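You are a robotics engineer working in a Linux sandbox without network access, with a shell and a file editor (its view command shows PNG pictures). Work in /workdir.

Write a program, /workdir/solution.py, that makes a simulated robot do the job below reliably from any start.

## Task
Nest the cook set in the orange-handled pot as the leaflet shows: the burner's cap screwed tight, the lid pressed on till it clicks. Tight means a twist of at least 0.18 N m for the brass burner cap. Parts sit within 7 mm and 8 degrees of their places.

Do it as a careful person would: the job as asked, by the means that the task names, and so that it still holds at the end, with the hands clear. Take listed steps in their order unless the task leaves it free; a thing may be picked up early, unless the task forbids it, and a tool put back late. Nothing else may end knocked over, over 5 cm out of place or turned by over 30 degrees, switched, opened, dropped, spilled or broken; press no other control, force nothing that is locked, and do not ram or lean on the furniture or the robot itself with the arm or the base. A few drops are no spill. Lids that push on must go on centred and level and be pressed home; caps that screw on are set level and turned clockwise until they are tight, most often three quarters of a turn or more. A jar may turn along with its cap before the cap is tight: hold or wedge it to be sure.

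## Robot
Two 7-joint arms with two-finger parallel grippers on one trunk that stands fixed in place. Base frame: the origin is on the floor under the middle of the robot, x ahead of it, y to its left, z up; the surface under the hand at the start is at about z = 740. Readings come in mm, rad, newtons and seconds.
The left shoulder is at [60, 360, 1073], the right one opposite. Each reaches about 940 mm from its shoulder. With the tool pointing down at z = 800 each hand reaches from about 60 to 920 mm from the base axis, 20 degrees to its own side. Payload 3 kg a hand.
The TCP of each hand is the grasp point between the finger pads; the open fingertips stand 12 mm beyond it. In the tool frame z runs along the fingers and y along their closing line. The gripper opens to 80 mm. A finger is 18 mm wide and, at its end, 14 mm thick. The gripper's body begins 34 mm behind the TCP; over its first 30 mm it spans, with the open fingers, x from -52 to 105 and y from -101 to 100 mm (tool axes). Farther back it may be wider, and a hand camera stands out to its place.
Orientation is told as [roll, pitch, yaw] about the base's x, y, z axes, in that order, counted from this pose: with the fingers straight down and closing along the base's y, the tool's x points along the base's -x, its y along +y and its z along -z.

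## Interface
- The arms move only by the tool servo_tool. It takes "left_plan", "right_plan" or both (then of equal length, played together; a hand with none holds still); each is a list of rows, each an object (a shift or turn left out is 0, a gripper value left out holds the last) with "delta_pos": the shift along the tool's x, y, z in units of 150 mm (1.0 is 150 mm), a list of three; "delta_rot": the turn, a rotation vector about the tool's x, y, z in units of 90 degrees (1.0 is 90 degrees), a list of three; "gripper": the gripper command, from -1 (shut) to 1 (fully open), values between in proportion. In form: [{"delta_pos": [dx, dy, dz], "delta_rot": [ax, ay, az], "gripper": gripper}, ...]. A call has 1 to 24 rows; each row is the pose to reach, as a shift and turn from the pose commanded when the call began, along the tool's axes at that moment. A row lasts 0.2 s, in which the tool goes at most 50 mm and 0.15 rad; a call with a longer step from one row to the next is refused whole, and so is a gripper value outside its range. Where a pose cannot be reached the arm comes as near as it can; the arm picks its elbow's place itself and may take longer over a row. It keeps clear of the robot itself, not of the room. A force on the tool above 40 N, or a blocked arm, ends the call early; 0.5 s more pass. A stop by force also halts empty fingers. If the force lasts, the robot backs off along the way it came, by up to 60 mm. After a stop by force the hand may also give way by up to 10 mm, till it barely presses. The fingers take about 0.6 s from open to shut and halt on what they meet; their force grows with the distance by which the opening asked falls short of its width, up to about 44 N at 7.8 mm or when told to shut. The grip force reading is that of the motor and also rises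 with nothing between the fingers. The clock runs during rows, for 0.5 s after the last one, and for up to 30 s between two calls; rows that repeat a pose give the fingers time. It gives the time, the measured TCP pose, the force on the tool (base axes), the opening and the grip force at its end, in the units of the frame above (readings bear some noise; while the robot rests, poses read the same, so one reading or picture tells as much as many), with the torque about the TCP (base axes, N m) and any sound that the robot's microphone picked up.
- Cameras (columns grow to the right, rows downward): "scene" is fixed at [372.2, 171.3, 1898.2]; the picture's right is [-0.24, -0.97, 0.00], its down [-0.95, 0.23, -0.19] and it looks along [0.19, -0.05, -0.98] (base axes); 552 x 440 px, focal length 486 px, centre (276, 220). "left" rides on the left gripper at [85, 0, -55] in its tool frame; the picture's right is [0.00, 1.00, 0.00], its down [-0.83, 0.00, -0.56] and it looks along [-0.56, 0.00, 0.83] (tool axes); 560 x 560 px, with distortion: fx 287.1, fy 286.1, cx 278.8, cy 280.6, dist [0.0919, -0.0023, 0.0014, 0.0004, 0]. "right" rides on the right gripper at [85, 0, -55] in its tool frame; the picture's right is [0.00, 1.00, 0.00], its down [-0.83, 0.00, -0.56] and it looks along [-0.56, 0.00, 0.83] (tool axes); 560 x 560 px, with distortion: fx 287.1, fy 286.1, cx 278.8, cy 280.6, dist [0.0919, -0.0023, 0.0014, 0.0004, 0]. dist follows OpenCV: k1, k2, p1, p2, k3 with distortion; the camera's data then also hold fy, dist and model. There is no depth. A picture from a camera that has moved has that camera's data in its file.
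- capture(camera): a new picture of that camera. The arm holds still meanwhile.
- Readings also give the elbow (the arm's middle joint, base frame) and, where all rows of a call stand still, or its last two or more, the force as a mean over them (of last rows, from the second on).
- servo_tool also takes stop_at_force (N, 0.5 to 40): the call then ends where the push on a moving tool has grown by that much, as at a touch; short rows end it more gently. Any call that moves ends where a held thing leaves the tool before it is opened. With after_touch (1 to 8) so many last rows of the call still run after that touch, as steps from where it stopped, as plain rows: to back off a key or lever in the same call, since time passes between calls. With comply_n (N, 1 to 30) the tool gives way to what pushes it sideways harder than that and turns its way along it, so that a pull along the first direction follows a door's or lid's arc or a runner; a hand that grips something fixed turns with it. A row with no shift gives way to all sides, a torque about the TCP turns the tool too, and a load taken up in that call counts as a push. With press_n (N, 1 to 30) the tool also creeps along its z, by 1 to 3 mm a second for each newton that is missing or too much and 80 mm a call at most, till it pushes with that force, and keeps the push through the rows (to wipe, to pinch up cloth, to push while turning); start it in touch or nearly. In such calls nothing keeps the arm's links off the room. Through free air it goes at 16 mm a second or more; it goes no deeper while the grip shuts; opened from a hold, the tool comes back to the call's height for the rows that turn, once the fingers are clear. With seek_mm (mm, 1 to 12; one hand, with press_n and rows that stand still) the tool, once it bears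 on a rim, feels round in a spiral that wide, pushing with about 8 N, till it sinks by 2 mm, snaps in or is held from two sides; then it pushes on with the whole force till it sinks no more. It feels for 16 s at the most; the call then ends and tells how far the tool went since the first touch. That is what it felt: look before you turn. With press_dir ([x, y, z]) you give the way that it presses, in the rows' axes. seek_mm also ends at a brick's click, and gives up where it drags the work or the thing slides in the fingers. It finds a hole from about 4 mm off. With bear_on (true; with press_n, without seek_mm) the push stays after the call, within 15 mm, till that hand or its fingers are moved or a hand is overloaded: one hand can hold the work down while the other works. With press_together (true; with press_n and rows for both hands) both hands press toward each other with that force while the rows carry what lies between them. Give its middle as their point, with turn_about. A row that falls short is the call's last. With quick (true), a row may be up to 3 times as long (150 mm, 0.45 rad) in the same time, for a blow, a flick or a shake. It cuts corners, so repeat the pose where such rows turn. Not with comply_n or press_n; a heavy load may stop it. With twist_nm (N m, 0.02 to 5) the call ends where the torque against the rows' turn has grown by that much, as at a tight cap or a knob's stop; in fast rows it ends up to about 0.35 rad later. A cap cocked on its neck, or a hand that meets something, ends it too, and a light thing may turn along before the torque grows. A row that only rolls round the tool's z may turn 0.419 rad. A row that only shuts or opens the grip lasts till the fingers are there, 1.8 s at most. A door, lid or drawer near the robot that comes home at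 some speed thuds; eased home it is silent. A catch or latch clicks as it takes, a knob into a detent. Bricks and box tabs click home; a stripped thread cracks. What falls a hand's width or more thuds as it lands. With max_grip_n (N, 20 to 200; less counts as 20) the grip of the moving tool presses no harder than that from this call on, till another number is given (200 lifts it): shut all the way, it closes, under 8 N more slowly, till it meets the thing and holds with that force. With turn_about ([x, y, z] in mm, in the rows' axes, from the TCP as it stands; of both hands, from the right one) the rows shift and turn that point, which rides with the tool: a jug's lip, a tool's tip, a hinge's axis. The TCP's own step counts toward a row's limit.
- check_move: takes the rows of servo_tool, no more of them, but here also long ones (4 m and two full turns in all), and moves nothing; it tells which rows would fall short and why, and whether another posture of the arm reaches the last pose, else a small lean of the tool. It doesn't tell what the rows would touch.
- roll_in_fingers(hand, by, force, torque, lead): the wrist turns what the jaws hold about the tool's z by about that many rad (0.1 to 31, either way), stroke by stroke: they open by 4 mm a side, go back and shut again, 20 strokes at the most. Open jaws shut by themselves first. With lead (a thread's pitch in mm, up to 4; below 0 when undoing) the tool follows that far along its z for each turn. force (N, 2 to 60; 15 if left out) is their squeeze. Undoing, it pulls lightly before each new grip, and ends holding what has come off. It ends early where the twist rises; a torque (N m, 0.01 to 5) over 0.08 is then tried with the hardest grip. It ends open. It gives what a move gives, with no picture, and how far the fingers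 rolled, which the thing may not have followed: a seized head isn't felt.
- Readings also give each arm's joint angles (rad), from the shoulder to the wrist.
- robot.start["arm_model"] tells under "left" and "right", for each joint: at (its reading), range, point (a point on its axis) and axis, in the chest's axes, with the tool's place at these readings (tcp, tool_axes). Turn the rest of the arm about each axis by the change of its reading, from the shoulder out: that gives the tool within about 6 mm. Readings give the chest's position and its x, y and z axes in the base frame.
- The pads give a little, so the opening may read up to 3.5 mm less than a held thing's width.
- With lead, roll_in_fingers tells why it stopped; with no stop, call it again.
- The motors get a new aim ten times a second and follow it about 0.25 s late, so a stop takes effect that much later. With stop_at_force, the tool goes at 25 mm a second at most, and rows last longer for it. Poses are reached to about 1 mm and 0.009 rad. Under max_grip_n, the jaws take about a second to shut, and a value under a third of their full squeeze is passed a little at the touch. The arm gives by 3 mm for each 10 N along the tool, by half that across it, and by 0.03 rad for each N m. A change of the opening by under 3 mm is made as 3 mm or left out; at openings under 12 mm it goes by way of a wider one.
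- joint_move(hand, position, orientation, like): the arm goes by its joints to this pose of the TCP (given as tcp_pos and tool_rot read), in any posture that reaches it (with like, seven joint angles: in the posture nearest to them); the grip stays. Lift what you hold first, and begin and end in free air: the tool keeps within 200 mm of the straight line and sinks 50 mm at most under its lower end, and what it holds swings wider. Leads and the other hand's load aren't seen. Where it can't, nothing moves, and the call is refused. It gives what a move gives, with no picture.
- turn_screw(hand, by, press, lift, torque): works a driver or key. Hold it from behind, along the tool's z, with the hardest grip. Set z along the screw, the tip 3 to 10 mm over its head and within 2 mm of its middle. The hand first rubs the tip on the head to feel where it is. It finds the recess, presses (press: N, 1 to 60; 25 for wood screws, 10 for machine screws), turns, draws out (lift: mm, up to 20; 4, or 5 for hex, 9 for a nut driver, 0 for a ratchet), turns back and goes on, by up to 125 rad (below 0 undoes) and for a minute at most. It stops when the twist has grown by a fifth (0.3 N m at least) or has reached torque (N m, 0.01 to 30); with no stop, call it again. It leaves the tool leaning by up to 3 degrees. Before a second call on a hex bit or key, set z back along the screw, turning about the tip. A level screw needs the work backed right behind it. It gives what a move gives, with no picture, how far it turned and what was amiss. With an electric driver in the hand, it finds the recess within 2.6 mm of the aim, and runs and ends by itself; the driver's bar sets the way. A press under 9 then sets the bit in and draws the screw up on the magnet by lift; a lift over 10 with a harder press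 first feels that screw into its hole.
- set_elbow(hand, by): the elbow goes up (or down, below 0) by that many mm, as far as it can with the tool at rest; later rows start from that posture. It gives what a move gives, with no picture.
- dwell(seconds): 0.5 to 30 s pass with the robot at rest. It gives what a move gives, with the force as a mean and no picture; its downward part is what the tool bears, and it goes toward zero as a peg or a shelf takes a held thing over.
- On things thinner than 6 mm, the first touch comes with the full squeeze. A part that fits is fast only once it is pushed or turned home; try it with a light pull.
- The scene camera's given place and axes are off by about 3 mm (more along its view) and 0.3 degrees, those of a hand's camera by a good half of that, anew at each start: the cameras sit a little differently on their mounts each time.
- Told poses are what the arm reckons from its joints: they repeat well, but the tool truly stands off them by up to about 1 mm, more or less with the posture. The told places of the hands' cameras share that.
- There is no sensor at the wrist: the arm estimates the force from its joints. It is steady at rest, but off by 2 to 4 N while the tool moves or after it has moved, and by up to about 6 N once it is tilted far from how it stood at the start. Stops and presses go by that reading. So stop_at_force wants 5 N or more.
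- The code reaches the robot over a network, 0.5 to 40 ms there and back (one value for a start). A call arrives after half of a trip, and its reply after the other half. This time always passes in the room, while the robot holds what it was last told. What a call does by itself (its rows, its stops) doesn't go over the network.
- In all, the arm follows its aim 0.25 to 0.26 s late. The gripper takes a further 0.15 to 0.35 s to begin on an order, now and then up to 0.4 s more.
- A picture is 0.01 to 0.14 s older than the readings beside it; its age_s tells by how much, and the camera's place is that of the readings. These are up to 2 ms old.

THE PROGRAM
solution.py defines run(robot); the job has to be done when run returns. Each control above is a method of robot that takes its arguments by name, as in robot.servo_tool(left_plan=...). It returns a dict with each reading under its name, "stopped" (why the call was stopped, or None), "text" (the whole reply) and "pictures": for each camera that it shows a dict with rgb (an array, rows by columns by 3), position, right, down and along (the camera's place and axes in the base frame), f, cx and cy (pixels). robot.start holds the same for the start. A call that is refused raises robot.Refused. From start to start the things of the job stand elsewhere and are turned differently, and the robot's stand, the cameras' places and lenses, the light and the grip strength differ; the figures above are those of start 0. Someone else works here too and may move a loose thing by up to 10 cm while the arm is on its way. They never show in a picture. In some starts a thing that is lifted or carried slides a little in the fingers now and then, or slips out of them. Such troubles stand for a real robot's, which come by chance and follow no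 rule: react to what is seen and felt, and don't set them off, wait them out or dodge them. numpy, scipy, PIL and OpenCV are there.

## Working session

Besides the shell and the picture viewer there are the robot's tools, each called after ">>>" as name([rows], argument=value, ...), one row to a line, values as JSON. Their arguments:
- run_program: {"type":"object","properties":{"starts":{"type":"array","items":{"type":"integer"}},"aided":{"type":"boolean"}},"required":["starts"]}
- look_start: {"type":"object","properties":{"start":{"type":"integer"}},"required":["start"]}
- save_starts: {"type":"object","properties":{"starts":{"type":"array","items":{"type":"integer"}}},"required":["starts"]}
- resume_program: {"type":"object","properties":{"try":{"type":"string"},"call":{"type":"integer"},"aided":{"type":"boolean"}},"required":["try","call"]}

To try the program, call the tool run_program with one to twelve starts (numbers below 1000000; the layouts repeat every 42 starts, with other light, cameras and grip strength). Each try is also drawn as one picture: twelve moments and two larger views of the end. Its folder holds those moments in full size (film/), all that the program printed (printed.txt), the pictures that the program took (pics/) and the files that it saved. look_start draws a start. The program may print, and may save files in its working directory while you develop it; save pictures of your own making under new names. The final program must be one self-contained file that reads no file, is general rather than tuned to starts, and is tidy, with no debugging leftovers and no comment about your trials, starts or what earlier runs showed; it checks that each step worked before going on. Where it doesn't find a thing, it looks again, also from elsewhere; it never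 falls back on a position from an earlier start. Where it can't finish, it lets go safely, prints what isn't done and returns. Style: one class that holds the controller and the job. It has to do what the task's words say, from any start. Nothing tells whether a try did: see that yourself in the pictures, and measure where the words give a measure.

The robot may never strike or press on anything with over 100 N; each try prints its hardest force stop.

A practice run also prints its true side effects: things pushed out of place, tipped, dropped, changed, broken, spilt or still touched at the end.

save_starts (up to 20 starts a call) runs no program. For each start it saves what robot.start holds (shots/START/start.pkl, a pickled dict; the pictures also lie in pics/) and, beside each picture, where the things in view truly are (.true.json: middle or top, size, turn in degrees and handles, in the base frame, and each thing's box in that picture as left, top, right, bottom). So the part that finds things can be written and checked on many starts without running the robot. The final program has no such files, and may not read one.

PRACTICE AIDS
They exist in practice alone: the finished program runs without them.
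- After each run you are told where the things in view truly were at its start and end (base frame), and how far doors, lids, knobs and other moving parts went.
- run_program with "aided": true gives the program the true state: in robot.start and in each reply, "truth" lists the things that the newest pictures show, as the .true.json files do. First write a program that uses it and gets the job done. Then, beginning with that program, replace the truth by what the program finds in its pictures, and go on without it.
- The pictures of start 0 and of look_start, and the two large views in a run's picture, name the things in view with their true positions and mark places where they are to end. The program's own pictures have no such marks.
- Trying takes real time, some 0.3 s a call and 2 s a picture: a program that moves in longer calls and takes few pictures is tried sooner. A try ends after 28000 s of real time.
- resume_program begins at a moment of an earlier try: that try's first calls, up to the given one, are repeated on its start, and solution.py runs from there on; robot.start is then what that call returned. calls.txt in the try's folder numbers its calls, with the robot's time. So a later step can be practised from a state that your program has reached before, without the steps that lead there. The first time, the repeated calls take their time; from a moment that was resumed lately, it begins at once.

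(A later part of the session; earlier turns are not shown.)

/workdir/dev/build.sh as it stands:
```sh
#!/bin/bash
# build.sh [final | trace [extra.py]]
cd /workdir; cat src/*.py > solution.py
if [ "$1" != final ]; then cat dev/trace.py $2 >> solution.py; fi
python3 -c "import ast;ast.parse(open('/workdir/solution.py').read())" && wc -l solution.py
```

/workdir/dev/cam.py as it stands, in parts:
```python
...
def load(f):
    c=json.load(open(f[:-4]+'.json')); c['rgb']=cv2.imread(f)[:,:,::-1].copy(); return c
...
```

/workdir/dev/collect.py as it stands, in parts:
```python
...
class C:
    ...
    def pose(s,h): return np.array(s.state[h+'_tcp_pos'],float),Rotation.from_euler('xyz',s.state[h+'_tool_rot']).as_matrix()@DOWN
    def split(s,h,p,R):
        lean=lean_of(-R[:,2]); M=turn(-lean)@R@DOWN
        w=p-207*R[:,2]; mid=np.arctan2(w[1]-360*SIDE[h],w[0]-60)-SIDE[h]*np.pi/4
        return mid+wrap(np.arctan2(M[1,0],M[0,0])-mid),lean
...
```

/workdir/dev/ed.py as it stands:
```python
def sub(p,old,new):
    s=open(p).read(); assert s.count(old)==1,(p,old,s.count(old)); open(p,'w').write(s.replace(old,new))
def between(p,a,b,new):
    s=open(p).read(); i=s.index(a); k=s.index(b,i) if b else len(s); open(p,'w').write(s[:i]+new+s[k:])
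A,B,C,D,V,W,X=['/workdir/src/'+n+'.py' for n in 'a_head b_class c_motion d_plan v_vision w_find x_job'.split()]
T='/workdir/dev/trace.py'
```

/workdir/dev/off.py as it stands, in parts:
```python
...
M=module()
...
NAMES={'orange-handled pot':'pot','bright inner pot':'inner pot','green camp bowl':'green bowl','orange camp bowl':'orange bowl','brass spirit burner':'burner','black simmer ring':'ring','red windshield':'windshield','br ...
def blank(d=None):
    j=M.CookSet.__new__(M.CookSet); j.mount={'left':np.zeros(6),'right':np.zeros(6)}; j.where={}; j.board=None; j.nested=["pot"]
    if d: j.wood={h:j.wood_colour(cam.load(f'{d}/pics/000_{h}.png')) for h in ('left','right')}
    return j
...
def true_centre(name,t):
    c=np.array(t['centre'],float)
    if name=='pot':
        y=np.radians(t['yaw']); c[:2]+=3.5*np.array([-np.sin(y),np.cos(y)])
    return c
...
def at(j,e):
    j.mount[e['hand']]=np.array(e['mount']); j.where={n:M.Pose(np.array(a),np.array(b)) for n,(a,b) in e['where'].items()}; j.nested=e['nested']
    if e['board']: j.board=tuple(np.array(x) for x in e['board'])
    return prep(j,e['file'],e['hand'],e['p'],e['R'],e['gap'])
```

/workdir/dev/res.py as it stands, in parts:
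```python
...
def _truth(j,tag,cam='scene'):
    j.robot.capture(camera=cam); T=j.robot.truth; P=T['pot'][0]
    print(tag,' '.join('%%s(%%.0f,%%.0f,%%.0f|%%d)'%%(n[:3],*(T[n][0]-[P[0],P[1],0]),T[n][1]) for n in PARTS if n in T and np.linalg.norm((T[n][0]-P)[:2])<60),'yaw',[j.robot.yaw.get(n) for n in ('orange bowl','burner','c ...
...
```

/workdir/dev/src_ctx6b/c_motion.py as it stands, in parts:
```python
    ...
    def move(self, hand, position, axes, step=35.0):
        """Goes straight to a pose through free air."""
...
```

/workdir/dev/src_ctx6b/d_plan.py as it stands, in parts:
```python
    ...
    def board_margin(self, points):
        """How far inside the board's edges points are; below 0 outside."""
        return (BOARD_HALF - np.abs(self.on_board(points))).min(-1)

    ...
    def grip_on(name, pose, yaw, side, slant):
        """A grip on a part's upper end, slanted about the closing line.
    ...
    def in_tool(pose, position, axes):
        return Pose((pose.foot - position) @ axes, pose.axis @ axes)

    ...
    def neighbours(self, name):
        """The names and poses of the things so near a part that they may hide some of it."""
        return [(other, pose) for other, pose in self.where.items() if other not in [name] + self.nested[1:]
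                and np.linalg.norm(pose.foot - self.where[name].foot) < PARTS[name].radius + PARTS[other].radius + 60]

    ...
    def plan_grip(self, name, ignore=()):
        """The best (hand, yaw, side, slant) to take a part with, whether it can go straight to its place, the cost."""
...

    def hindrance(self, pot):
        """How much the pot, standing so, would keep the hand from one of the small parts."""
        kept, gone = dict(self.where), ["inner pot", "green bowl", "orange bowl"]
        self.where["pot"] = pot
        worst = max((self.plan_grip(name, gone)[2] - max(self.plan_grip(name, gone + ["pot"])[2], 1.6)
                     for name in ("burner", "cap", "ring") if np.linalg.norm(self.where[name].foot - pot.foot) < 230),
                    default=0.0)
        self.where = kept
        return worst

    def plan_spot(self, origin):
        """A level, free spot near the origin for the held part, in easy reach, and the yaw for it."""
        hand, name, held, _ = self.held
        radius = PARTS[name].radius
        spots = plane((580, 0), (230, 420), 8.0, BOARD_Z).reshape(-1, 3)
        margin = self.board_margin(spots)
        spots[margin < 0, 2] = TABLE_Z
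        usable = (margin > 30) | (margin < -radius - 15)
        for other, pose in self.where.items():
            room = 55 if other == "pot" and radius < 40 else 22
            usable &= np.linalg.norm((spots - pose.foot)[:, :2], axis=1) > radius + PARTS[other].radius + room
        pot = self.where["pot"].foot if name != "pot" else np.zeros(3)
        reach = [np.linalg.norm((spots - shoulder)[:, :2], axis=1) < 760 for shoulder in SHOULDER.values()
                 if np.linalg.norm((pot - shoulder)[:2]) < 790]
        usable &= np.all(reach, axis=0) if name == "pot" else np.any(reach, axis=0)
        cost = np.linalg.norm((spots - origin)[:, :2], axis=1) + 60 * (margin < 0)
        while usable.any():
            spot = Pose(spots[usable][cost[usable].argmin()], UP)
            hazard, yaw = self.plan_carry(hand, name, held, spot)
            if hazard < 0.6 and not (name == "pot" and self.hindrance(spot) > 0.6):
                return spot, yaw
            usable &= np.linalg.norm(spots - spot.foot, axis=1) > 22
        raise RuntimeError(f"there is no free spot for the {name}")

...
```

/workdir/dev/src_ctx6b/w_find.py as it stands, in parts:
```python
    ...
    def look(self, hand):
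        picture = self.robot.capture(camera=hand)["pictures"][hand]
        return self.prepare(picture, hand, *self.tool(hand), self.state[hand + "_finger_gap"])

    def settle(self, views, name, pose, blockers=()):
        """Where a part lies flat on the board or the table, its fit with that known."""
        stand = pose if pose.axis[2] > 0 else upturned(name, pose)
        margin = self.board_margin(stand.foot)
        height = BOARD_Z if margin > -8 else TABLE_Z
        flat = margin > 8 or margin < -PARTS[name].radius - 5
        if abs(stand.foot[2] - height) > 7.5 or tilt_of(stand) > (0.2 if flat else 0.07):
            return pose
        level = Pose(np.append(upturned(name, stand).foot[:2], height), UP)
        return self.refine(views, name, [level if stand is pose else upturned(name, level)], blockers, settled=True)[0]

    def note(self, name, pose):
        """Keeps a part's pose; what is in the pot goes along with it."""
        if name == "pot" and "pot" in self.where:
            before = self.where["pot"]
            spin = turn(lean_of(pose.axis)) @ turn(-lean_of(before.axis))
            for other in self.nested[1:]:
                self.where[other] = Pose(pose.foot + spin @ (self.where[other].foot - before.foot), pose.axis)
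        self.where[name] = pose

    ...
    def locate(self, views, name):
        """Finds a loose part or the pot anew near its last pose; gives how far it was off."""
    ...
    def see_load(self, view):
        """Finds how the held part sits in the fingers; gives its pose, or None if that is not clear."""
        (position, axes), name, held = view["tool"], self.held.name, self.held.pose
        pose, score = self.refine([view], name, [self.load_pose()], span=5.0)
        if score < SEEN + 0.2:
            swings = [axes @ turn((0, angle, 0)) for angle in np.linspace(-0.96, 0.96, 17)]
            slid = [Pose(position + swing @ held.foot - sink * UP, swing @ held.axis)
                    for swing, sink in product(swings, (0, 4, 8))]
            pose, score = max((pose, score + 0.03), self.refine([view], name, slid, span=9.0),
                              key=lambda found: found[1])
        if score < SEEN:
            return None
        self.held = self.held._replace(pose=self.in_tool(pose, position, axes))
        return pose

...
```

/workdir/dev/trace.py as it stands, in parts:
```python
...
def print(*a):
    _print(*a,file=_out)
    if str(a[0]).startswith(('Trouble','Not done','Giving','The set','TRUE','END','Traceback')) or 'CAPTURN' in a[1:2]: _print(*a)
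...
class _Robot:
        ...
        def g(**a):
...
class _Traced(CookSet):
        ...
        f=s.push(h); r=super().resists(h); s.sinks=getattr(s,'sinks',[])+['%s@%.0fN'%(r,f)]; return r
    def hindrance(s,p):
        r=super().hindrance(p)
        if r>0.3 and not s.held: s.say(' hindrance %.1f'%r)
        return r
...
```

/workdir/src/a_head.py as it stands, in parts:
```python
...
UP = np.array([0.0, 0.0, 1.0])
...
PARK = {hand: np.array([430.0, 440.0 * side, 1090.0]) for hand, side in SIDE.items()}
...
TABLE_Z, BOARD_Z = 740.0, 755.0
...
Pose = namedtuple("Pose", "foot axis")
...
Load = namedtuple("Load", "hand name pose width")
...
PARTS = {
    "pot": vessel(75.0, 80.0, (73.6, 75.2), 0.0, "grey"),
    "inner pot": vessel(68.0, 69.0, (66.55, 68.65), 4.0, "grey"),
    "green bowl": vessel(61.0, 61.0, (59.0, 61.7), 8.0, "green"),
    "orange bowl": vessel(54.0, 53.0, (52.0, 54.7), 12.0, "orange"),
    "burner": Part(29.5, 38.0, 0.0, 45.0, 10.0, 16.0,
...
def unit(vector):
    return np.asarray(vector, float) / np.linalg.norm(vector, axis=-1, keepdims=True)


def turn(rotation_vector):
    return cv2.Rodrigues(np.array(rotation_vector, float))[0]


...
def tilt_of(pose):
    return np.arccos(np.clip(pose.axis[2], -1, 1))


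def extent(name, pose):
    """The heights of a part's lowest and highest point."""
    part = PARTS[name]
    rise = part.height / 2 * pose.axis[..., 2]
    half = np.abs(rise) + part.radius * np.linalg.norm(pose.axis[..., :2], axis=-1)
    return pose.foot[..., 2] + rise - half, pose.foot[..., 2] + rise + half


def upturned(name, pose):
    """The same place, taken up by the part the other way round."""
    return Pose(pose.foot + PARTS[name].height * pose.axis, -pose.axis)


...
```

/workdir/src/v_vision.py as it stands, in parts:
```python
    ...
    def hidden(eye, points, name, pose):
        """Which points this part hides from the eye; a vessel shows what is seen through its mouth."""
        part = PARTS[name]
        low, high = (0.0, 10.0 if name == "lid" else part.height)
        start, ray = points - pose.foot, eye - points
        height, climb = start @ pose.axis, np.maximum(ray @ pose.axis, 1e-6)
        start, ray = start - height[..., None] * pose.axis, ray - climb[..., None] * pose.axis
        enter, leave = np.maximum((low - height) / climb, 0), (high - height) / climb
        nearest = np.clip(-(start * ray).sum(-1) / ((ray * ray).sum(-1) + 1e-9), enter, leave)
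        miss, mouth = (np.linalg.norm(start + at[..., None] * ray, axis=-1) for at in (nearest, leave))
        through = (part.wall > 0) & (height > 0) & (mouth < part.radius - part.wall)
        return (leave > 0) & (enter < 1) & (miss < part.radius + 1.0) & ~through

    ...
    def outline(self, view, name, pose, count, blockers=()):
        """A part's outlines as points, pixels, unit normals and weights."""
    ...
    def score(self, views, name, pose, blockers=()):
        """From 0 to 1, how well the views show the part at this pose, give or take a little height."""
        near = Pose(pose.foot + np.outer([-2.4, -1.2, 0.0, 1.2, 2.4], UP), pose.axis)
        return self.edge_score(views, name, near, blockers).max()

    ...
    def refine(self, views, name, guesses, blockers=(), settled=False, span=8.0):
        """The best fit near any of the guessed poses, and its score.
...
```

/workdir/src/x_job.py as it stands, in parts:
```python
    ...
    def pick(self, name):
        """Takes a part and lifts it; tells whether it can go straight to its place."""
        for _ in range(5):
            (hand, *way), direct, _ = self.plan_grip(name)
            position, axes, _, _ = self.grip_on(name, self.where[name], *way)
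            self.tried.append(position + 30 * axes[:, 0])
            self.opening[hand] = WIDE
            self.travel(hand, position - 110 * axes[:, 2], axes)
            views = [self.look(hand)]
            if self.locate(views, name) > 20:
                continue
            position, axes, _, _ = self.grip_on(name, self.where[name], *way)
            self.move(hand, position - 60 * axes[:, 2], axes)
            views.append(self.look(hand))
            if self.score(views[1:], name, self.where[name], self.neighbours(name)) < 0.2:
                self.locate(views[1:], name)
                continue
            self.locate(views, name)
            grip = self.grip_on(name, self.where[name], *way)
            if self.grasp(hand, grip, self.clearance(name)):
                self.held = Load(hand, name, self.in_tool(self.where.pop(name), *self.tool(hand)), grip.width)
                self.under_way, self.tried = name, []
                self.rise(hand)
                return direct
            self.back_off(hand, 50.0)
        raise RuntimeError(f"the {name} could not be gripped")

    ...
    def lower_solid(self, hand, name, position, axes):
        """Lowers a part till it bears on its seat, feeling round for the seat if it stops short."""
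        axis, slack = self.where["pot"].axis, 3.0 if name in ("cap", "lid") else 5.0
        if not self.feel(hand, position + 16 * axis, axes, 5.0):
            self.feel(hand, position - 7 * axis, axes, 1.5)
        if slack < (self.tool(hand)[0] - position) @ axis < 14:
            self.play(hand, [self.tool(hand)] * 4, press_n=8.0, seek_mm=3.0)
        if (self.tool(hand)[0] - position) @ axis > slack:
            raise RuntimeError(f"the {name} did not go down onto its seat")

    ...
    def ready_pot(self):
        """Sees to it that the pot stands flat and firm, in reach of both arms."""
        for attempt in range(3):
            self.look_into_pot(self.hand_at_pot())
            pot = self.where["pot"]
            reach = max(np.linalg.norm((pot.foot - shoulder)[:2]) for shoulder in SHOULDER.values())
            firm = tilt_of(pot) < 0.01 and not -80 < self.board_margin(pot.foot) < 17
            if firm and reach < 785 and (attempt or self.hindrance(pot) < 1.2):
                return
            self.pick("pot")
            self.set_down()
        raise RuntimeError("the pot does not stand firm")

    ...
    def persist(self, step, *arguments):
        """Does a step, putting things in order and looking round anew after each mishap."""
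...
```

View /workdir/v/a.png

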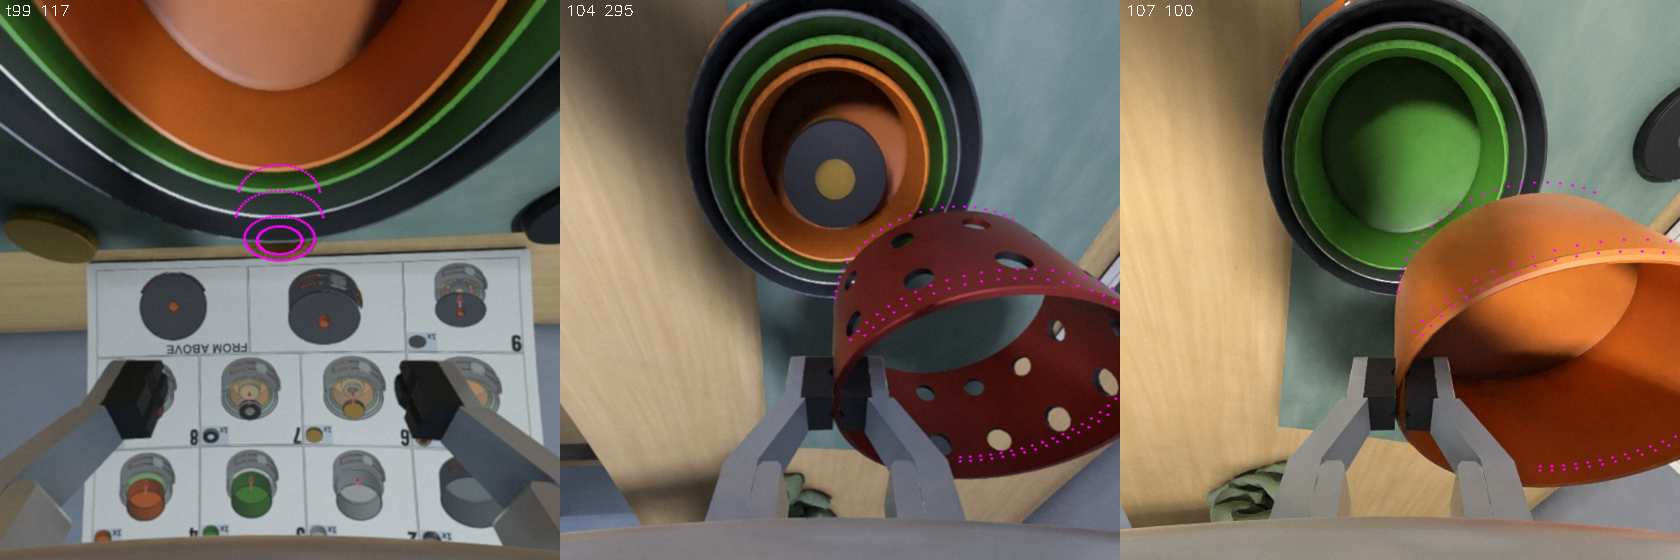

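```bash
cd /workdir; python3 - <<'E'
import sys; sys.path.insert(0,'dev')
from ed import *
sub(W,"for swing, sink in product(swings, (0, 4, 8))]","for swing, sink in product(swings, (-6, -3, 0, 4, 8))]")
between(W,"    def settle(","    def note(",'''    def glimpse(self, hand, name):
        """A new view of a part, in a list that stays empty when other things hide most of it."""
        view = self.look(hand)
        shown, whole = (self.outline(view, name, self.where[name], 48, blockers)[3].sum()
                        for blockers in (self.neighbours(name), ()))
        return [view] if shown > 0.3 * whole else []

    def settle(self, views, name, pose, blockers=()):
        """Where a part lies on the board or the table, or is tipped from one onto the other, its fit with that known."""
        stand = pose if pose.axis[2] > 0 else upturned(name, pose)
        margin = self.board_margin(stand.foot)
        at_edge = -PARTS[name].radius - 5 < margin < 8
        if tilt_of(stand) < (0.07 if at_edge else 0.2):
            rest = Pose(np.append(upturned(name, stand).foot[:2], BOARD_Z if margin > -8 else TABLE_Z), UP)
        else:
            rest = Pose(stand.foot + (TABLE_Z - 0.5 - extent(name, stand)[0]) * UP, stand.axis)
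        if abs(rest.foot[2] - stand.foot[2]) > 7.5 or tilt_of(rest) > 0.45 * at_edge:
            return pose
        return self.refine(views, name, [rest if stand is pose else upturned(name, rest)], blockers, settled=True)[0]

''')
between(X,'''            views = [self.look(hand)]
            if self.locate(views, name) > 20:''',"            grip = self.grip_on(name, self.where[name], *way)\n",'''            far = self.glimpse(hand, name)
            if far and self.locate(far, name) > 20:
                continue
            position, axes, _, _ = self.grip_on(name, self.where[name], *way)
            self.move(hand, position - 60 * axes[:, 2], axes)
            near = self.glimpse(hand, name)
            if near and self.score(near, name, self.where[name], self.neighbours(name)) < 0.2:
                self.locate(near, name)
                continue
            if near:
                self.locate(far + near, name)
''')
E
ls shots/15 shots/15/pics; python3 -c "
import json,glob
print(json.load(open(sorted(glob.glob('shots/15/pics/*scene*.true.json'))[0])))" | cut -c1-900; ls dev/*.py | tr '\n' ' '; grep -l hindrance dev/*.py
```

```text
shots/15:
pics
start.pkl

shots/15/pics:
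000_left.json
000_left.png
000_left.true.json
000_right.json
000_right.png
000_right.true.json
000_scene.json
000_scene.png
000_scene.true.json
{'time_s': 0.0, 'things': [{'name': 'orange-handled pot', 'centre': [686.0, 22.0, 795.0], 'size': [150.0, 157.0, 80.0], 'yaw': -89.0, 'tilt': 0, 'foot_top_z': [755.0, 835.0], 'box': [234, 190, 285, 237]}, {'name': 'bright inner pot', 'centre': [660.0, 212.0, 790.0], 'size': [136.0, 136.0, 69.0], 'yaw': -89.0, 'tilt': 0, 'foot_top_z': [755.0, 824.0], 'box': [214, 228, 262, 275]}, {'name': 'green camp bowl', 'centre': [561.0, -143.0, 783.0], 'size': [122.0, 122.0, 61.0], 'yaw': -103.0, 'tilt': 14, 'foot_top_z': [736.0, 831.0], 'box': [297, 180, 337, 218]}, {'name': 'orange camp bowl', 'centre': [835.0, 355.0, 782.0], 'size': [108.0, 108.0, 53.0], 'yaw': -115.0, 'tilt': 0, 'foot_top_z': [755.0, 808.0], 'box': [139, 247, 180, 285]}, {'name': 'brass spirit burner', 'centre': [818.0, 21.0, 774.0], 'size': [59.0, 59.0, 38.0], 'yaw': -121.0, 'tilt': 0, 'foot_top_z': [755.0, 793.0], 'box': [214, 
dev/_extra.py dev/b1.py dev/b2.py dev/b3.py dev/base.py dev/body_fallen.py dev/cam.py dev/cases.py dev/collect.py dev/drop.py dev/e1.py dev/e2.py dev/e3.py dev/e4.py dev/e5.py dev/e6.py dev/e7.py dev/ed.py dev/off.py dev/res.py dev/s1.py dev/t1.py dev/t10.py dev/t11.py dev/t12.py dev/t13.py dev/t14.py dev/t15.py dev/t16.py dev/t17.py dev/t18.py dev/t19.py dev/t2.py dev/t20.py dev/t21.py dev/t22.py dev/t23.py dev/t24.py dev/t25.py dev/t26.py dev/t27.py dev/t28.py dev/t29.py dev/t3.py dev/t30.py dev/t4.py dev/t5.py dev/t6.py dev/t7.py dev/t8.py dev/t9.py dev/trace.py dev/trace.py
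```

```bash
cd /workdir; cat > dev/t31.py <<'E'
import sys; sys.path.insert(0,'/workdir/dev')
from off import *
def layout(s):
    T={}
    for f in glob.glob('/workdir/shots/%d/pics/*.true.json'%s):
        for x in json.load(open(f))['things']:
            if x['name'] in NAMES: T[NAMES[x['name']]]=x
    j=blank(); j.tried=[]; j.held=None
    j.state={h+k:v for h in M.SIDE for k,v in (('_tcp_pos',M.PARK[h]),('_tool_rot',[0,0,0]))}
    if 'board' in T: j.board=np.array(T['board']['centre'][:2]),M.turn(M.UP*np.radians(T['board']['yaw']+90))[:2,:2]
    for n,x in T.items():
        if n!='board': j.where[n]=M.Pose(true_centre(n,x)-M.PARTS[n].height/2*M.UP,M.UP)
    for d in sorted(glob.glob('/workdir/runs/0[23]*_start*')):
        if int(d.split('start')[1])%42==s and os.path.exists(d+'/log.json'):
            L=[e for e in json.load(open(d+'/log.json')) if e and len(e['where'])==9 and e['nested']==['pot'] and e['board']]
            if L:
                for n,(a,b) in L[0]['where'].items(): j.where.setdefault(n,M.Pose(np.array(a),np.array(b)))
                j.board=j.board or tuple(np.array(x) for x in L[0]['board'])
    return j
if __name__=='__main__':
  for s in range(int(sys.argv[1]),int(sys.argv[2])):
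    j=layout(s)
    if not j.board or 'pot' not in j.where: print(s,'incomplete'); continue
    gone=["inner pot","green bowl","orange bowl"]; o=[]
    for n in ('burner','cap','ring'):
        if n in j.where:
            a=j.plan_grip(n,gone); b=j.plan_grip(n,gone+['pot'])
            o.append('%s d%.0f %.1f/%.1f%s s%.2f'%(n,np.linalg.norm((j.where[n].foot-j.where['pot'].foot)[:2]),a[2],b[2],'' if a[1] else '*',a[0][3]))
    print(s,'m%.0f'%j.board_margin(j.where['pot'].foot),' | '.join(o),'missing',[n for n in M.PARTS if n not in j.where],flush=True)
E
(python3 dev/t31.py 0 21 > /tmp/a.txt 2>&1 &); python3 dev/t31.py 21 42 > /tmp/b.txt 2>&1; sleep 15; cat /tmp/a.txt /tmp/b.txt
```

```text
0 m28 burner d261 1.9/1.9* s-0.45 | cap d311 1.6/1.6* s-0.15 | ring d245 0.4/0.4 s0.00 missing []
1 m57 burner d192 1.6/1.6* s-0.15 | cap d296 0.7/0.7 s0.00 | ring d236 0.4/0.4 s0.00 missing []
2 m96 burner d176 1.1/0.8 s0.00 | cap d231 0.4/0.4 s0.00 | ring d272 0.4/0.4 s0.00 missing []
3 m120 burner d222 1.6/1.6* s-0.15 | cap d178 4.3/2.2* s0.45 | ring d164 6.1/2.5* s-0.45 missing []
4 m65 burner d238 0.8/0.4 s0.00 | cap d269 0.4/0.4 s0.00 | ring d186 0.5/0.5 s0.00 missing []
5 m51 burner d199 0.8/0.4 s0.00 | cap d303 0.4/0.4 s0.00 | ring d282 0.4/0.4 s0.00 missing []
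6 m-1 burner d273 1.8/1.8* s-0.30 | cap d301 1.8/1.8* s-0.30 | ring d313 0.5/0.5 s0.00 missing []
7 m74 burner d181 0.8/0.4 s0.00 | cap d250 0.4/0.4 s0.00 | ring d234 0.4/0.4 s0.00 missing []
8 m10 burner d219 0.8/0.4 s0.00 | cap d154 0.5/0.4 s0.00 | ring d307 0.4/0.4 s0.00 missing []
9 m67 burner d180 0.8/0.4 s0.00 | cap d279 1.6/1.6* s-0.15 | ring d148 1.0/0.8 s0.00 missing []
10 m-29 burner d169 0.8/0.4 s0.00 | cap d268 4.1/4.1* s0.60 | ring d303 1.8/1.8* s-0.30 missing []
11 m48 burner d246 1.9/1.9* s-0.45 | cap d296 0.4/0.4 s0.00 | ring d233 0.4/0.4 s0.00 missing []
12 m2 burner d158 0.8/0.4 s0.00 | cap d337 2.0/2.0* s0.45 | ring d215 1.8/1.8* s-0.30 missing []
13 m120 burner d161 1.6/1.6* s0.15 | cap d228 0.4/0.4 s0.00 | ring d215 0.4/0.4 s0.00 missing []
14 m49 burner d215 0.8/0.4 s0.00 | cap d239 0.4/0.4 s0.00 | ring d277 0.4/0.4 s0.00 missing []
15 m119 burner d129 2.4/1.8* s-0.45 | cap d238 1.8/1.8* s-0.30 | ring d251 1.4/1.4 s0.00 missing []
16 m88 burner d172 1.5/1.1 s0.00 | cap d241 0.6/0.6 s0.00 | ring d203 0.4/0.4 s0.00 missing []
17 m11 burner d277 1.9/1.9* s-0.45 | cap d167 0.5/0.4 s0.00 | ring d283 1.6/1.6* s-0.15 missing []
18 m92 burner d162 1.6/1.5* s0.15 | cap d162 0.4/0.4 s0.00 | ring d236 1.6/1.6* s-0.15 missing []
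19 m42 burner d194 1.6/1.6* s-0.15 | cap d240 0.4/0.4 s0.00 | ring d301 0.4/0.4 s0.00 missing []
20 m69 burner d202 0.8/0.4 s0.00 | cap d270 0.6/0.6 s0.00 | ring d165 1.4/1.4 s0.00 missing []
21 m22 burner d248 0.8/0.4 s0.00 | cap d298 0.4/0.4 s0.00 | ring d183 0.4/0.4 s0.00 missing []
22 m53 burner d222 1.3/1.0 s0.00 | cap d266 0.4/0.4 s0.00 | ring d270 0.4/0.4 s0.00 missing []
23 m80 burner d166 0.7/0.4 s0.00 | cap d253 0.6/0.6 s0.00 | ring d198 1.8/1.8* s-0.30 missing []
24 m-17 burner d272 1.8/1.8* s-0.30 | cap d276 0.8/0.8 s0.00 | ring d290 1.8/1.8* s-0.30 missing []
25 m120 burner d184 0.8/0.4 s0.00 | cap d228 0.4/0.4 s0.00 | ring d222 0.6/0.6 s0.00 missing []
26 m120 burner d127 1.8/1.6* s-0.15 | cap d244 0.4/0.4 s0.00 | ring d248 1.4/1.4 s0.00 missing []
27 m37 burner d162 0.8/0.4 s0.00 | cap d293 0.4/0.4 s0.00 | ring d266 0.4/0.4 s0.00 missing []
28 m36 burner d276 0.7/0.4 s0.00 | cap d298 0.4/0.4 s0.00 | ring d184 0.5/0.4 s0.00 missing []
29 m120 burner d142 1.4/0.4 s0.00 | cap d197 0.4/0.4 s0.00 | ring d191 0.4/0.4 s0.00 missing []
30 m10 burner d267 1.8/1.8* s-0.30 | cap d310 1.2/1.2 s0.00 | ring d256 1.9/1.9* s-0.30 missing []
31 incomplete
32 m120 burner d153 2.0/1.6* s0.15 | cap d228 0.4/0.4 s0.00 | ring d222 0.5/0.5 s0.00 missing []
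33 m85 burner d187 0.8/0.4 s0.00 | cap d252 0.5/0.5 s0.00 | ring d186 0.8/0.8 s0.00 missing []
34 m120 burner d166 0.8/0.4 s0.00 | cap d272 0.5/0.5 s0.00 | ring d149 2.0/1.6 s0.00 missing []
35 m120 burner d124 1.5/0.9 s0.00 | cap d248 0.4/0.4 s0.00 | ring d203 0.4/0.4 s0.00 missing []
36 m76 burner d157 0.8/0.4 s0.00 | cap d261 0.4/0.4 s0.00 | ring d202 2.0/2.0* s0.45 missing []
37 m28 burner d197 0.8/0.4 s0.00 | cap d296 0.5/0.5 s0.00 | ring d251 0.4/0.4 s0.00 missing []
38 m102 burner d219 1.8/1.8* s-0.30 | cap d149 1.1/0.6 s0.00 | ring d228 0.4/0.4 s0.00 missing []
39 incomplete
40 m23 burner d209 0.8/0.4 s0.00 | cap d278 0.4/0.4 s0.00 | ring d288 2.9/2.9* s-0.45 missing []
41 m-32 burner d316 0.7/0.4 s0.00 | cap d360 0.6/0.6 s0.00 | ring d251 0.4/0.4 s0.00 missing []
```

```bash
cd /workdir; cat > dev/body_nest.py <<'E'
def _body(j):
    name=list(PARTS)[len(j.nested)]
    j.persist(j.nest,name)
    j.persist(j.true_up)
    _truth(j,'TRUE end')
E
python3 dev/res.py 036_start99 113 dev/body_nest.py
```

```text
1549 solution.py
```

>>> resume_program(try="036_start99", call=113, aided=true)

```text
start 99: the program ran to its end; ended at 497 s after 114 calls; force stops 0; side effects: none; picture: runs/037_start99/film.png
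truly, at the start (base frame, mm): orange-handled pot middle [686.0, 22.0, 795.0], turned -89.0 degrees; bright inner pot middle [660.0, 212.0, 790.0], turned -89.0 degrees; green camp bowl middle [561.0, -142.0, 783.0], turned -103.0 degrees; orange camp bowl middle [835.0, 356.0, 782.0], turned -115.0 degrees; brass spirit burner middle [818.0, 21.0, 774.0], turned -121.0 degrees; black simmer ring middle [835.0, 227.0, 761.0], turned -105.0 degrees; red windshield middle [613.0, 444.0, 779.0], turned -59.0 degrees; brass burner cap middle [848.0, -156.0, 761.0], turned -179.0 degrees; cook set lid middle [775.0, -383.0, 769.0], turned 52.0 degrees; cook set board middle [720.0, 23.0, 747.0], turned -89.0 degrees
truly, at the end (base frame, mm): orange-handled pot middle [687.0, 23.0, 795.0], turned -90.0 degrees; bright inner pot middle [690.0, 24.0, 793.0], turned -101.0 degrees; green camp bowl middle [688.0, 22.0, 793.0], turned -100.0 degrees; orange camp bowl middle [688.0, 23.0, 793.0], turned -142.0 degrees; brass spirit burner middle [818.0, 21.0, 774.0], turned -121.0 degrees; black simmer ring middle [835.0, 227.0, 761.0], turned -105.0 degrees; red windshield middle [613.0, 444.0, 779.0], turned -59.0 degrees; brass burner cap middle [848.0, -156.0, 761.0], turned -179.0 degrees; cook set lid middle [775.0, -383.0, 769.0], turned 52.0 degrees; cook set board middle [720.0, 23.0, 747.0], turned -89.0 degrees; cook set leaflet middle [1001.0, 36.0, 873.0], turned -89.0 degrees
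Trouble: the burner is not where it was
Trouble: the burner is not where it was
Trouble: the burner is not where it was
Trouble: the burner is not where it was
Trouble: the burner is not where it was
Traceback (most recent call last):
  File "solution.py", line 1539, in run
    try: _body(j)
         ~~~~~^^^
  File "solution.py", line 1547, in _body
    j.persist(j.nest,name)
    ~~~~~~~~~^^^^^^^^^^^^^
  File "solution.py", line 1344, in persist
    raise RuntimeError(trouble)
RuntimeError: the burner is not where it was

TRUE inn(-0,1) gre(-2,-1) ora(-2,0)
END calls 227 pics 41 clock 497 cpu 78 q3 0.8
```

```bash
cd /workdir; cut -c1-220 $(ls -d runs/*_start99 | tail -1)/trace.txt
```

```text
[113 224s] GRIP burner right yaw -0.04 side 1 slant -0.45 False 2.7
Trouble: the burner is not where it was
[136 266s] survey {'pot': '[689.6  23.2 755. ] t0.0', 'burner': '[817.7  22.  755. ] t0.0', 'cap': '[ 848.3 -156.6  755. ] t0.0', 'ring': '[834.7 227.3 755. ] t0.0', 'windshield': '[612.9 444.3 755. ] t0.0', 'lid': '[ 77
[136 266s] GRIP burner left yaw -3.55 side 1 slant 0.30 False 4.2
[140 295s]  locate burner [817.3  22.1 755. ] t0.0 off 0.4 sc 0.88 err [-0.7  1.1  0. ] T0
[142 296s]  locate burner [817.4  22.1 755. ] t0.0 off 0.1 sc 0.88 err [-0.6  1.1  0. ] T0
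[144 300s]   touch at [-1.5  0.7 10.1]
[145 302s] GRIP burner right yaw -0.04 side 1 slant -0.45 False 4.5
Trouble: the burner is not where it was
[170 348s] survey {'pot': '[690.3  23.7 755. ] t0.0', 'burner': '[817.8  22.1 755. ] t0.0', 'cap': '[ 847.9 -156.6  755. ] t0.0', 'ring': '[834.6 227.6 755. ] t0.0', 'windshield': '[612.7 444.4 755. ] t0.0', 'lid': '[ 77
[170 348s] GRIP burner right yaw -0.04 side 1 slant -0.45 False 4.5
Trouble: the burner is not where it was
[191 397s] survey {'pot': '[690.3  23.8 755. ] t0.0', 'burner': '[818.1  21.9 755. ] t0.0', 'cap': '[ 848.1 -156.4  755. ] t0.0', 'ring': '[834.7 227.5 755. ] t0.0', 'windshield': '[612.9 444.2 755. ] t0.0', 'lid': '[ 77
[191 397s] GRIP burner right yaw -0.04 side 1 slant -0.45 False 4.5
Trouble: the burner is not where it was
[212 446s] survey {'pot': '[690.3  23.6 755. ] t0.0', 'burner': '[818.   21.8 755. ] t0.0', 'cap': '[ 848.  -156.7  755. ] t0.0', 'ring': '[834.8 227.5 755. ] t0.0', 'windshield': '[612.9 444.4 755. ] t0.0', 'lid': '[ 77
[212 446s] GRIP burner left yaw -3.25 side 1 slant 0.45 False 4.2
[216 473s]  locate burner [817.2  22.1 755. ] t0.0 off 0.8 sc 0.87 err [-0.8  1.1  0. ] T0
[218 475s]  locate burner [817.1  22.1 755. ] t0.0 off 0.1 sc 0.88 err [-0.9  1.1  0. ] T0
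[220 479s]   touch at [-4.5 -0.2 12.1]
[221 480s] GRIP burner right yaw -0.04 side 1 slant -0.45 False 4.3
Trouble: the burner is not where it was
Traceback (most recent call last):
  File "solution.py", line 1539, in run
    try: _body(j)
         ~~~~~^^^
  File "solution.py", line 1547, in _body
    j.persist(j.nest,name)
    ~~~~~~~~~^^^^^^^^^^^^^
  File "solution.py", line 1344, in persist
    raise RuntimeError(trouble)
RuntimeError: the burner is not where it was

TRUE inn(-0,1) gre(-2,-1) ora(-2,0)
END calls 227 pics 41 clock 497 cpu 78 q3 0.8
```

```bash
cd /workdir; python3 - <<'E'
import sys; sys.path.insert(0,'dev')
from ed import *
sub(V,'''        miss, mouth = (np.linalg.norm(start + at[..., None] * ray, axis=-1) for at in (nearest, leave))
        through = (part.wall > 0) & (height > 0) & (mouth < part.radius - part.wall)
''','''        own, miss, mouth = (np.linalg.norm(start + at[..., None] * ray, axis=-1) for at in (0 * leave, nearest, leave))
        through = (part.wall > 0) & (height > 0) & (np.maximum(own, mouth) < part.radius - part.wall)
''')
E
(python3 dev/t31.py 0 21 > /tmp/a.txt 2>&1 &); python3 dev/t31.py 21 42 > /tmp/b.txt 2>&1; sleep 15; cat /tmp/a.txt /tmp/b.txt | python3 -c "
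import sys,re
for l in sys.stdin:
    if any(float(a)-max(float(b),1.0)>0.15 for a,b in re.findall(r'(\d\.\d)/(\d\.\d)',l)): print(l.strip())"
python3 dev/res.py 036_start99 113 dev/body_nest.py
```

```text
3 m120 burner d222 1.6/1.6* s-0.15 | cap d178 4.3/2.2* s0.45 | ring d164 6.1/2.5* s-0.45 missing []
15 m119 burner d129 2.5/1.8* s-0.30 | cap d238 1.8/1.8* s-0.30 | ring d251 1.4/1.4 s0.00 missing []
16 m88 burner d172 1.5/1.1 s0.00 | cap d241 0.6/0.6 s0.00 | ring d203 0.4/0.4 s0.00 missing []
22 m53 burner d222 1.3/1.0 s0.00 | cap d266 0.4/0.4 s0.00 | ring d270 0.4/0.4 s0.00 missing []
26 m120 burner d127 1.8/1.6* s-0.15 | cap d244 0.4/0.4 s0.00 | ring d248 1.4/1.4 s0.00 missing []
29 m120 burner d142 1.4/0.4 s0.00 | cap d197 0.4/0.4 s0.00 | ring d191 0.4/0.4 s0.00 missing []
32 m120 burner d153 2.0/1.6* s0.15 | cap d228 0.4/0.4 s0.00 | ring d222 0.5/0.5 s0.00 missing []
34 m120 burner d166 0.8/0.4 s0.00 | cap d272 0.5/0.5 s0.00 | ring d149 2.0/1.6 s0.00 missing []
35 m120 burner d124 1.5/0.9 s0.00 | cap d248 0.4/0.4 s0.00 | ring d203 0.4/0.4 s0.00 missing []
1549 solution.py
```

>>> resume_program(try="036_start99", call=113, aided=true)

```text
start 99: the program ran to its end; ended at 473 s after 115 calls; force stops 0; side effects: none; picture: runs/038_start99/film.png
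truly, at the start (base frame, mm): orange-handled pot middle [686.0, 22.0, 795.0], turned -89.0 degrees; bright inner pot middle [660.0, 212.0, 790.0], turned -89.0 degrees; green camp bowl middle [561.0, -142.0, 783.0], turned -103.0 degrees; orange camp bowl middle [835.0, 356.0, 782.0], turned -115.0 degrees; brass spirit burner middle [818.0, 21.0, 774.0], turned -121.0 degrees; black simmer ring middle [835.0, 227.0, 761.0], turned -105.0 degrees; red windshield middle [613.0, 444.0, 779.0], turned -59.0 degrees; brass burner cap middle [848.0, -156.0, 761.0], turned -179.0 degrees; cook set lid middle [775.0, -383.0, 769.0], turned 52.0 degrees; cook set board middle [720.0, 23.0, 747.0], turned -89.0 degrees
truly, at the end (base frame, mm): orange-handled pot middle [686.0, 22.0, 795.0], turned -89.0 degrees; bright inner pot middle [689.0, 23.0, 793.0], turned -100.0 degrees; green camp bowl middle [690.0, 23.0, 793.0], turned -100.0 degrees; orange camp bowl middle [690.0, 23.0, 793.0], turned -137.0 degrees; brass spirit burner middle [690.0, 24.0, 790.0], turned -52.0 degrees; black simmer ring middle [835.0, 227.0, 761.0], turned -105.0 degrees; red windshield middle [613.0, 444.0, 779.0], turned -59.0 degrees; brass burner cap middle [848.0, -156.0, 761.0], turned -179.0 degrees; cook set lid middle [775.0, -383.0, 769.0], turned 52.0 degrees; cook set board middle [720.0, 23.0, 747.0], turned -89.0 degrees; cook set leaflet middle [1001.0, 36.0, 873.0], turned -89.0 degrees
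Trouble: the burner did not go down onto its seat
TRUE end pot(0,0,795|0) inn(-0,1,793|0) gre(1,1,793|0) ora(1,1,793|0) bur(1,2,790|0) yaw [-137.0, -52.0, -179.0]
TRUE inn(-0,1) gre(1,1) ora(1,1) bur(1,2)
END calls 228 pics 27 clock 472 cpu 39 q3 1.1
```

```bash
cd /workdir; cut -c1-220 $(ls -d runs/*_start99 | tail -1)/trace.txt
```

```text
[113 224s] GRIP burner right yaw -0.04 side 1 slant -0.45 False 3.3
[117 236s]  locate burner [816.7  21.9 755. ] t0.0 off 1.6 sc 0.83 err [-1.3  0.9  0. ] T0
[124 246s]  load burner was [15.9 -0.2 39.9] t26.1 now [16.2  0.1 39.4] t26.6 sc 0.90 gap 45.4 err [-0.8  0.5 -0.2] T0
[124 246s]  spot [ 774. -116.  755.] from [817.   22.5 861.8]
[129 261s]  release over aim [ 775.4 -119.   797.9] F [-2.1 -2.1 -2.1] gap 45.4 grip 30.3
[131 264s] GRIP burner right yaw 1.80 side 1 slant 0.00 True 0.8
[131 264s] UNTANGLE right [-0.5  1.3  1.1  1.3 -0.6  1.  -1.3] 0.9 False
[135 275s]  locate burner [ 773.9 -115.5  755. ] t0.0 off 0.6 sc 0.94 err [-1.1 -0.5  0. ] T0
[137 276s]  locate burner [ 773.9 -115.6  755. ] t0.0 off 0.1 sc 0.94 err [-1.1 -0.6  0. ] T0
[143 288s]  load burner was [-0.2  0.4 40.3] t0.3 now [ 0.1  1.1 39. ] t0.6 sc 0.86 gap 45.1 err [-0.9 -0.7  0.6] T0
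[143 288s]  nest pot(0.0,0.0|0.79) ora(-2.6,-1.0|0.87) 
   [147] stop:  | heard None SEEK
Trouble: the burner did not go down onto its seat
[149 315s]  load burner was [ 0.1  1.1 39. ] t0.6 now [-0.4  1.  43.9] t1.0 sc 0.85 gap 45.1 err [-0.5 -0.8  1.4] T0
[149 315s]  spot [ 734. -132.  755.] from [691.5  22.3 852.4]
[153 326s]  release over aim [  45.9 -155.6   -9.9] F [-1.6 -1.1 -1.2] gap 45.1 grip 29.1
[164 348s]  heap [ 735.4 -130.8  754.4] t0.2 0.67
[164 348s] FALLEN burner True [ 735.3 -130.8  755. ] t0.0 err [ 0.3 -0.8  0. ] T0
[183 393s] survey {'pot': '[689.6  23.3 755. ] t0.0', 'cap': '[ 847.9 -156.5  755. ] t0.0', 'ring': '[834.6 227.4 755. ] t0.0', 'windshield': '[613.  444.3 755. ] t0.0', 'lid': '[ 774.4 -383.3  755. ] t0.0', 'burner': '[
[183 393s] GRIP burner right yaw 1.19 side 1 slant 0.00 True 0.7
[185 409s]  locate burner [ 734.7 -130.8  755. ] t0.0 off 0.6 sc 0.92 err [-0.3 -0.8  0. ] T0
[187 410s]  locate burner [ 734.5 -131.   755. ] t0.0 off 0.3 sc 0.91 err [-0.5 -1.   0. ] T0
[193 422s]  load burner was [-0.3 -0.  39.9] t0.1 now [-0.1  1.2 38.9] t0.8 sc 0.87 gap 45.4 err [-0.7 -1.3  0.6] T0
[193 422s]  nest pot(0.0,0.0|0.83) ora(0.2,0.4|0.81) 
[196 430s]  release over aim [ 0.7 -0.1  1.1] F [-0.1 -0.4 -0.8] gap 45.4 grip 30.2
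[201 436s]  locate pot [689.5  23.4 755. ] t0.0 off 2.1 sc 0.86 err [-0.   1.3  0. ] T0
[201 436s] SEAT burner True sc 0.92 err [-0.9 -0.8  0. ] T0
[203 437s]  nest inn(-0.8,-0.3|0.94) gre(-2.9,-1.9|0.91) ora(-0.2,-2.4|0.88) bur(-0.4,-2.1|0.92) TRUE inn(-0,1) gre(-2,-0) ora(1,-1) bur(1,-0)
[203 437s]  NUDGE orange bowl
[211 449s]  locate pot [690.8  22.8 755. ] t0.0 off 1.6 sc 0.86 err [1.3 0.8 0. ] T0
[211 449s]  nest inn(-1.8,1.0|0.95) gre(-3.7,-0.6|0.95) ora(-0.6,0.1|0.95) bur(-1.5,0.5|0.91) TRUE inn(-0,1) gre(-2,-0) ora(1,-0) bur(1,1)
[211 449s]  NUDGE green bowl
[219 462s]  locate pot [688.9  23.  755. ] t0.0 off 1.9 sc 0.87 err [-0.6  0.9  0. ] T0
[219 462s]  nest inn(-0.2,0.1|0.95) gre(0.7,-0.9|0.87) ora(3.6,-0.5|0.90) bur(3.5,-0.1|0.95) TRUE inn(-0,1) gre(1,1) ora(4,1) bur(4,2)
[219 462s]  NUDGE orange bowl
[227 472s]  nest inn(-0.5,0.0|0.95) gre(0.3,-0.9|0.90) ora(-0.1,-0.2|0.90) bur(-0.1,0.0|0.94) TRUE inn(-0,1) gre(1,1) ora(1,1) bur(1,2)
TRUE end pot(0,0,795|0) inn(-0,1,793|0) gre(1,1,793|0) ora(1,1,793|0) bur(1,2,790|0) yaw [-137.0, -52.0, -179.0]
TRUE inn(-0,1) gre(1,1) ora(1,1) bur(1,2)
END calls 228 pics 27 clock 472 cpu 39 q3 1.1
```

```bash
cd /workdir; python3 - <<'E'
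import sys; sys.path.insert(0,'dev')
from ed import *
sub(X,'''        axis, slack = self.where["pot"].axis, 3.0 if name in ("cap", "lid") else 5.0
''','''        axis, slack = self.where["pot"].axis, {"burner": 10.0, "ring": 5.0}.get(name, 3.0)
''')
sub(X,"self.hindrance(pot) < 1.2","self.hindrance(pot) < 0.6")
sub(D,"self.hindrance(spot) > 0.6","self.hindrance(spot) > 0.35")
E
cat > dev/t32.py <<'E'
import sys; sys.path.insert(0,'/workdir/dev')
from t31 import *
for s in map(int,sys.argv[1:]):
    j=layout(s); t0=time.process_time(); pot=j.where['pot']; h=j.hindrance(pot)
    (hand,*way),_,c=j.plan_grip('pot'); g=j.grip_on('pot',pot,*way)
    j.state[hand+'_tcp_pos']=g.position; j.state[hand+'_tool_rot']=M.Rotation.from_matrix(g.axes@M.DOWN).as_euler('xyz')
    j.held=M.Load(hand,'pot',j.in_tool(j.where.pop('pot'),*g[:2]),3.5)
    try: spot,yaw=j.plan_spot(pot.foot); print(s,'h %.1f'%h,'grip %.1f'%c,'move',(spot.foot-pot.foot).round(0),'h after %.2f'%j.hindrance(spot),'%.0fs'%(time.process_time()-t0),flush=True)
    except RuntimeError as e: print(s,e)
E
(python3 dev/t32.py 3 6 8 10 12 17 > /tmp/a.txt 2>&1 &); python3 dev/t32.py 15 24 30 41 32 34; sleep 20; cat /tmp/a.txt
```

```text
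15 h 0.7 grip 0.4 move [-3. -2.  0.] h after 0.13 3s
24 h 0.0 grip 0.3 move [52.  1.  2.] h after 0.00 3s
30 h 0.0 grip 0.3 move [28. -0.  0.] h after 0.00 2s
41 h 0.0 grip 0.2 move [64.  3.  5.] h after -1.20 0s
32 h 0.4 grip 0.3 move [-0. -2.  0.] h after 0.24 4s
34 h 0.4 grip 0.3 move [-16.  14.   0.] h after 0.08 4s
3 h 3.6 grip 0.4 move [-44. -14.   0.] h after 0.00 13s
6 h 0.0 grip 0.3 move [33.  1.  0.] h after 0.00 0s
8 h -0.8 grip 0.3 move [22.  2.  0.] h after 0.21 2s
10 h -0.8 grip 0.3 move [-68.  -3. -11.] h after 0.00 0s
12 h 0.0 grip 0.3 move [28. -1.  0.] h after 0.06 4s
17 h -1.1 grip 0.3 move [25.  0.  0.] h after -0.38 1s
```

```bash
cd /workdir; python3 - <<'E'
import sys; sys.path.insert(0,'dev')
from ed import *
sub(D,'''            room = 55 if other == "pot" and radius < 40 else 22
''','''            room = 50 if "pot" in (name, other) and min(radius, PARTS[other].radius) < 40 else 22
''')
E
(python3 dev/t32.py 3 6 8 10 12 17 > /tmp/a.txt 2>&1 &); python3 dev/t32.py 15 24 30 41 32 34 26 35; sleep 10; cat /tmp/a.txt; awk 'length>120{print FILENAME": "FNR": "length}' src/*.py
```

```text
15 h 0.7 grip 0.4 move [-51.  -2.   0.] h after 0.06 8s
24 h 0.0 grip 0.3 move [52.  1.  2.] h after 0.00 3s
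30 h 0.0 grip 0.3 move [28. -0.  0.] h after 0.00 3s
41 h 0.0 grip 0.2 move [64.  3.  5.] h after -1.20 1s
32 h 0.4 grip 0.3 move [-8. -2.  0.] h after 0.06 4s
34 h 0.4 grip 0.3 move [-8. -2.  0.] h after 0.09 3s
26 h 0.2 grip 0.3 move [-26. -12.   0.] h after 0.11 2s
35 h -0.1 grip 0.3 move [-32.   0.   0.] h after -0.33 1s
3 h 3.6 grip 0.4 move [-44. -14.   0.] h after 0.00 15s
6 h 0.0 grip 0.3 move [33.  1.  0.] h after 0.00 0s
8 h -0.8 grip 0.3 move [-106.    2.  -15.] h after 0.00 0s
10 h -0.8 grip 0.3 move [-68.  -3. -11.] h after 0.00 0s
12 h 0.0 grip 0.3 move [-92.   7. -15.] h after 0.00 1s
17 h -1.1 grip 0.3 move [-103.    0.  -15.] h after 0.00 0s
src/w_find.py: 15: 121
```

```bash
cd /workdir; python3 - <<'E'
import sys; sys.path.insert(0,'dev')
from ed import *
sub(D,'''            room = 50 if "pot" in (name, other) and min(radius, PARTS[other].radius) < 40 else 22
''','''            room = 55 if other == "pot" and radius < 40 else 22
''')
between(D,"    def hindrance(","    def plan_spot(",'''    def hindrance(self, pot, margin=0.0):
        """How much the pot, standing so or nearer by a margin, would keep the hand from one of the small parts."""
        kept, gone, worst = self.where, ["inner pot", "green bowl", "orange bowl"], 0.0
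        for name in ("burner", "cap", "ring"):
            toward = kept[name].foot - pot.foot
            if np.linalg.norm(toward) < 230:
                self.where = {**kept, "pot": Pose(pot.foot + margin * unit(toward), pot.axis)}
                worst = max(worst, self.plan_grip(name, gone)[2] - max(self.plan_grip(name, gone + ["pot"])[2], 1.6))
        self.where = kept
        return worst

''')
sub(D,"self.hindrance(spot) > 0.35","self.hindrance(spot, 8.0) > 0.55")
sub(W,'"""Where a part lies on the board or the table, or is tipped from one onto the other, its fit with that known."""','"""Fits a part anew where it must rest on the board, on the table, or tipped from one onto the other."""')
sub(T,'''    def hindrance(s,p):
        r=super().hindrance(p)''','''    def hindrance(s,p,m=0.0):
        r=super().hindrance(p,m)''')
E
(python3 dev/t32.py 3 6 8 10 12 17 > /tmp/a.txt 2>&1 &); python3 dev/t32.py 15 24 30 41 32 34 26 35; sleep 10; cat /tmp/a.txt; awk 'length>120{print FILENAME": "FNR": "length}' src/*.py
```

```text
15 h 0.7 grip 0.4 move [-51.  -2.   0.] h after 0.06 14s
24 h 0.0 grip 0.3 move [52.  1.  2.] h after 0.00 3s
30 h 0.0 grip 0.3 move [28. -0.  0.] h after 0.00 2s
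41 h 0.0 grip 0.2 move [64.  3.  5.] h after 0.00 0s
32 h 0.4 grip 0.3 move [16. 14.  0.] h after 0.25 5s
34 h 0.4 grip 0.3 move [-16.  14.   0.] h after 0.08 6s
26 h 0.2 grip 0.3 move [-2. -4.  0.] h after 0.19 3s
35 h 0.0 grip 0.3 move [-8.  0.  0.] h after 0.17 2s
3 h 3.6 grip 0.4 move [-44. -14.   0.] h after 0.00 14s
6 h 0.0 grip 0.3 move [33.  1.  0.] h after 0.00 0s
8 h 0.0 grip 0.3 move [22.  2.  0.] h after 0.21 2s
10 h 0.0 grip 0.3 move [-68.  -3. -11.] h after 0.00 0s
12 h 0.0 grip 0.3 move [28. -1.  0.] h after 0.06 4s
17 h 0.0 grip 0.3 move [ 25. -24.   0.] h after 0.21 2s
```

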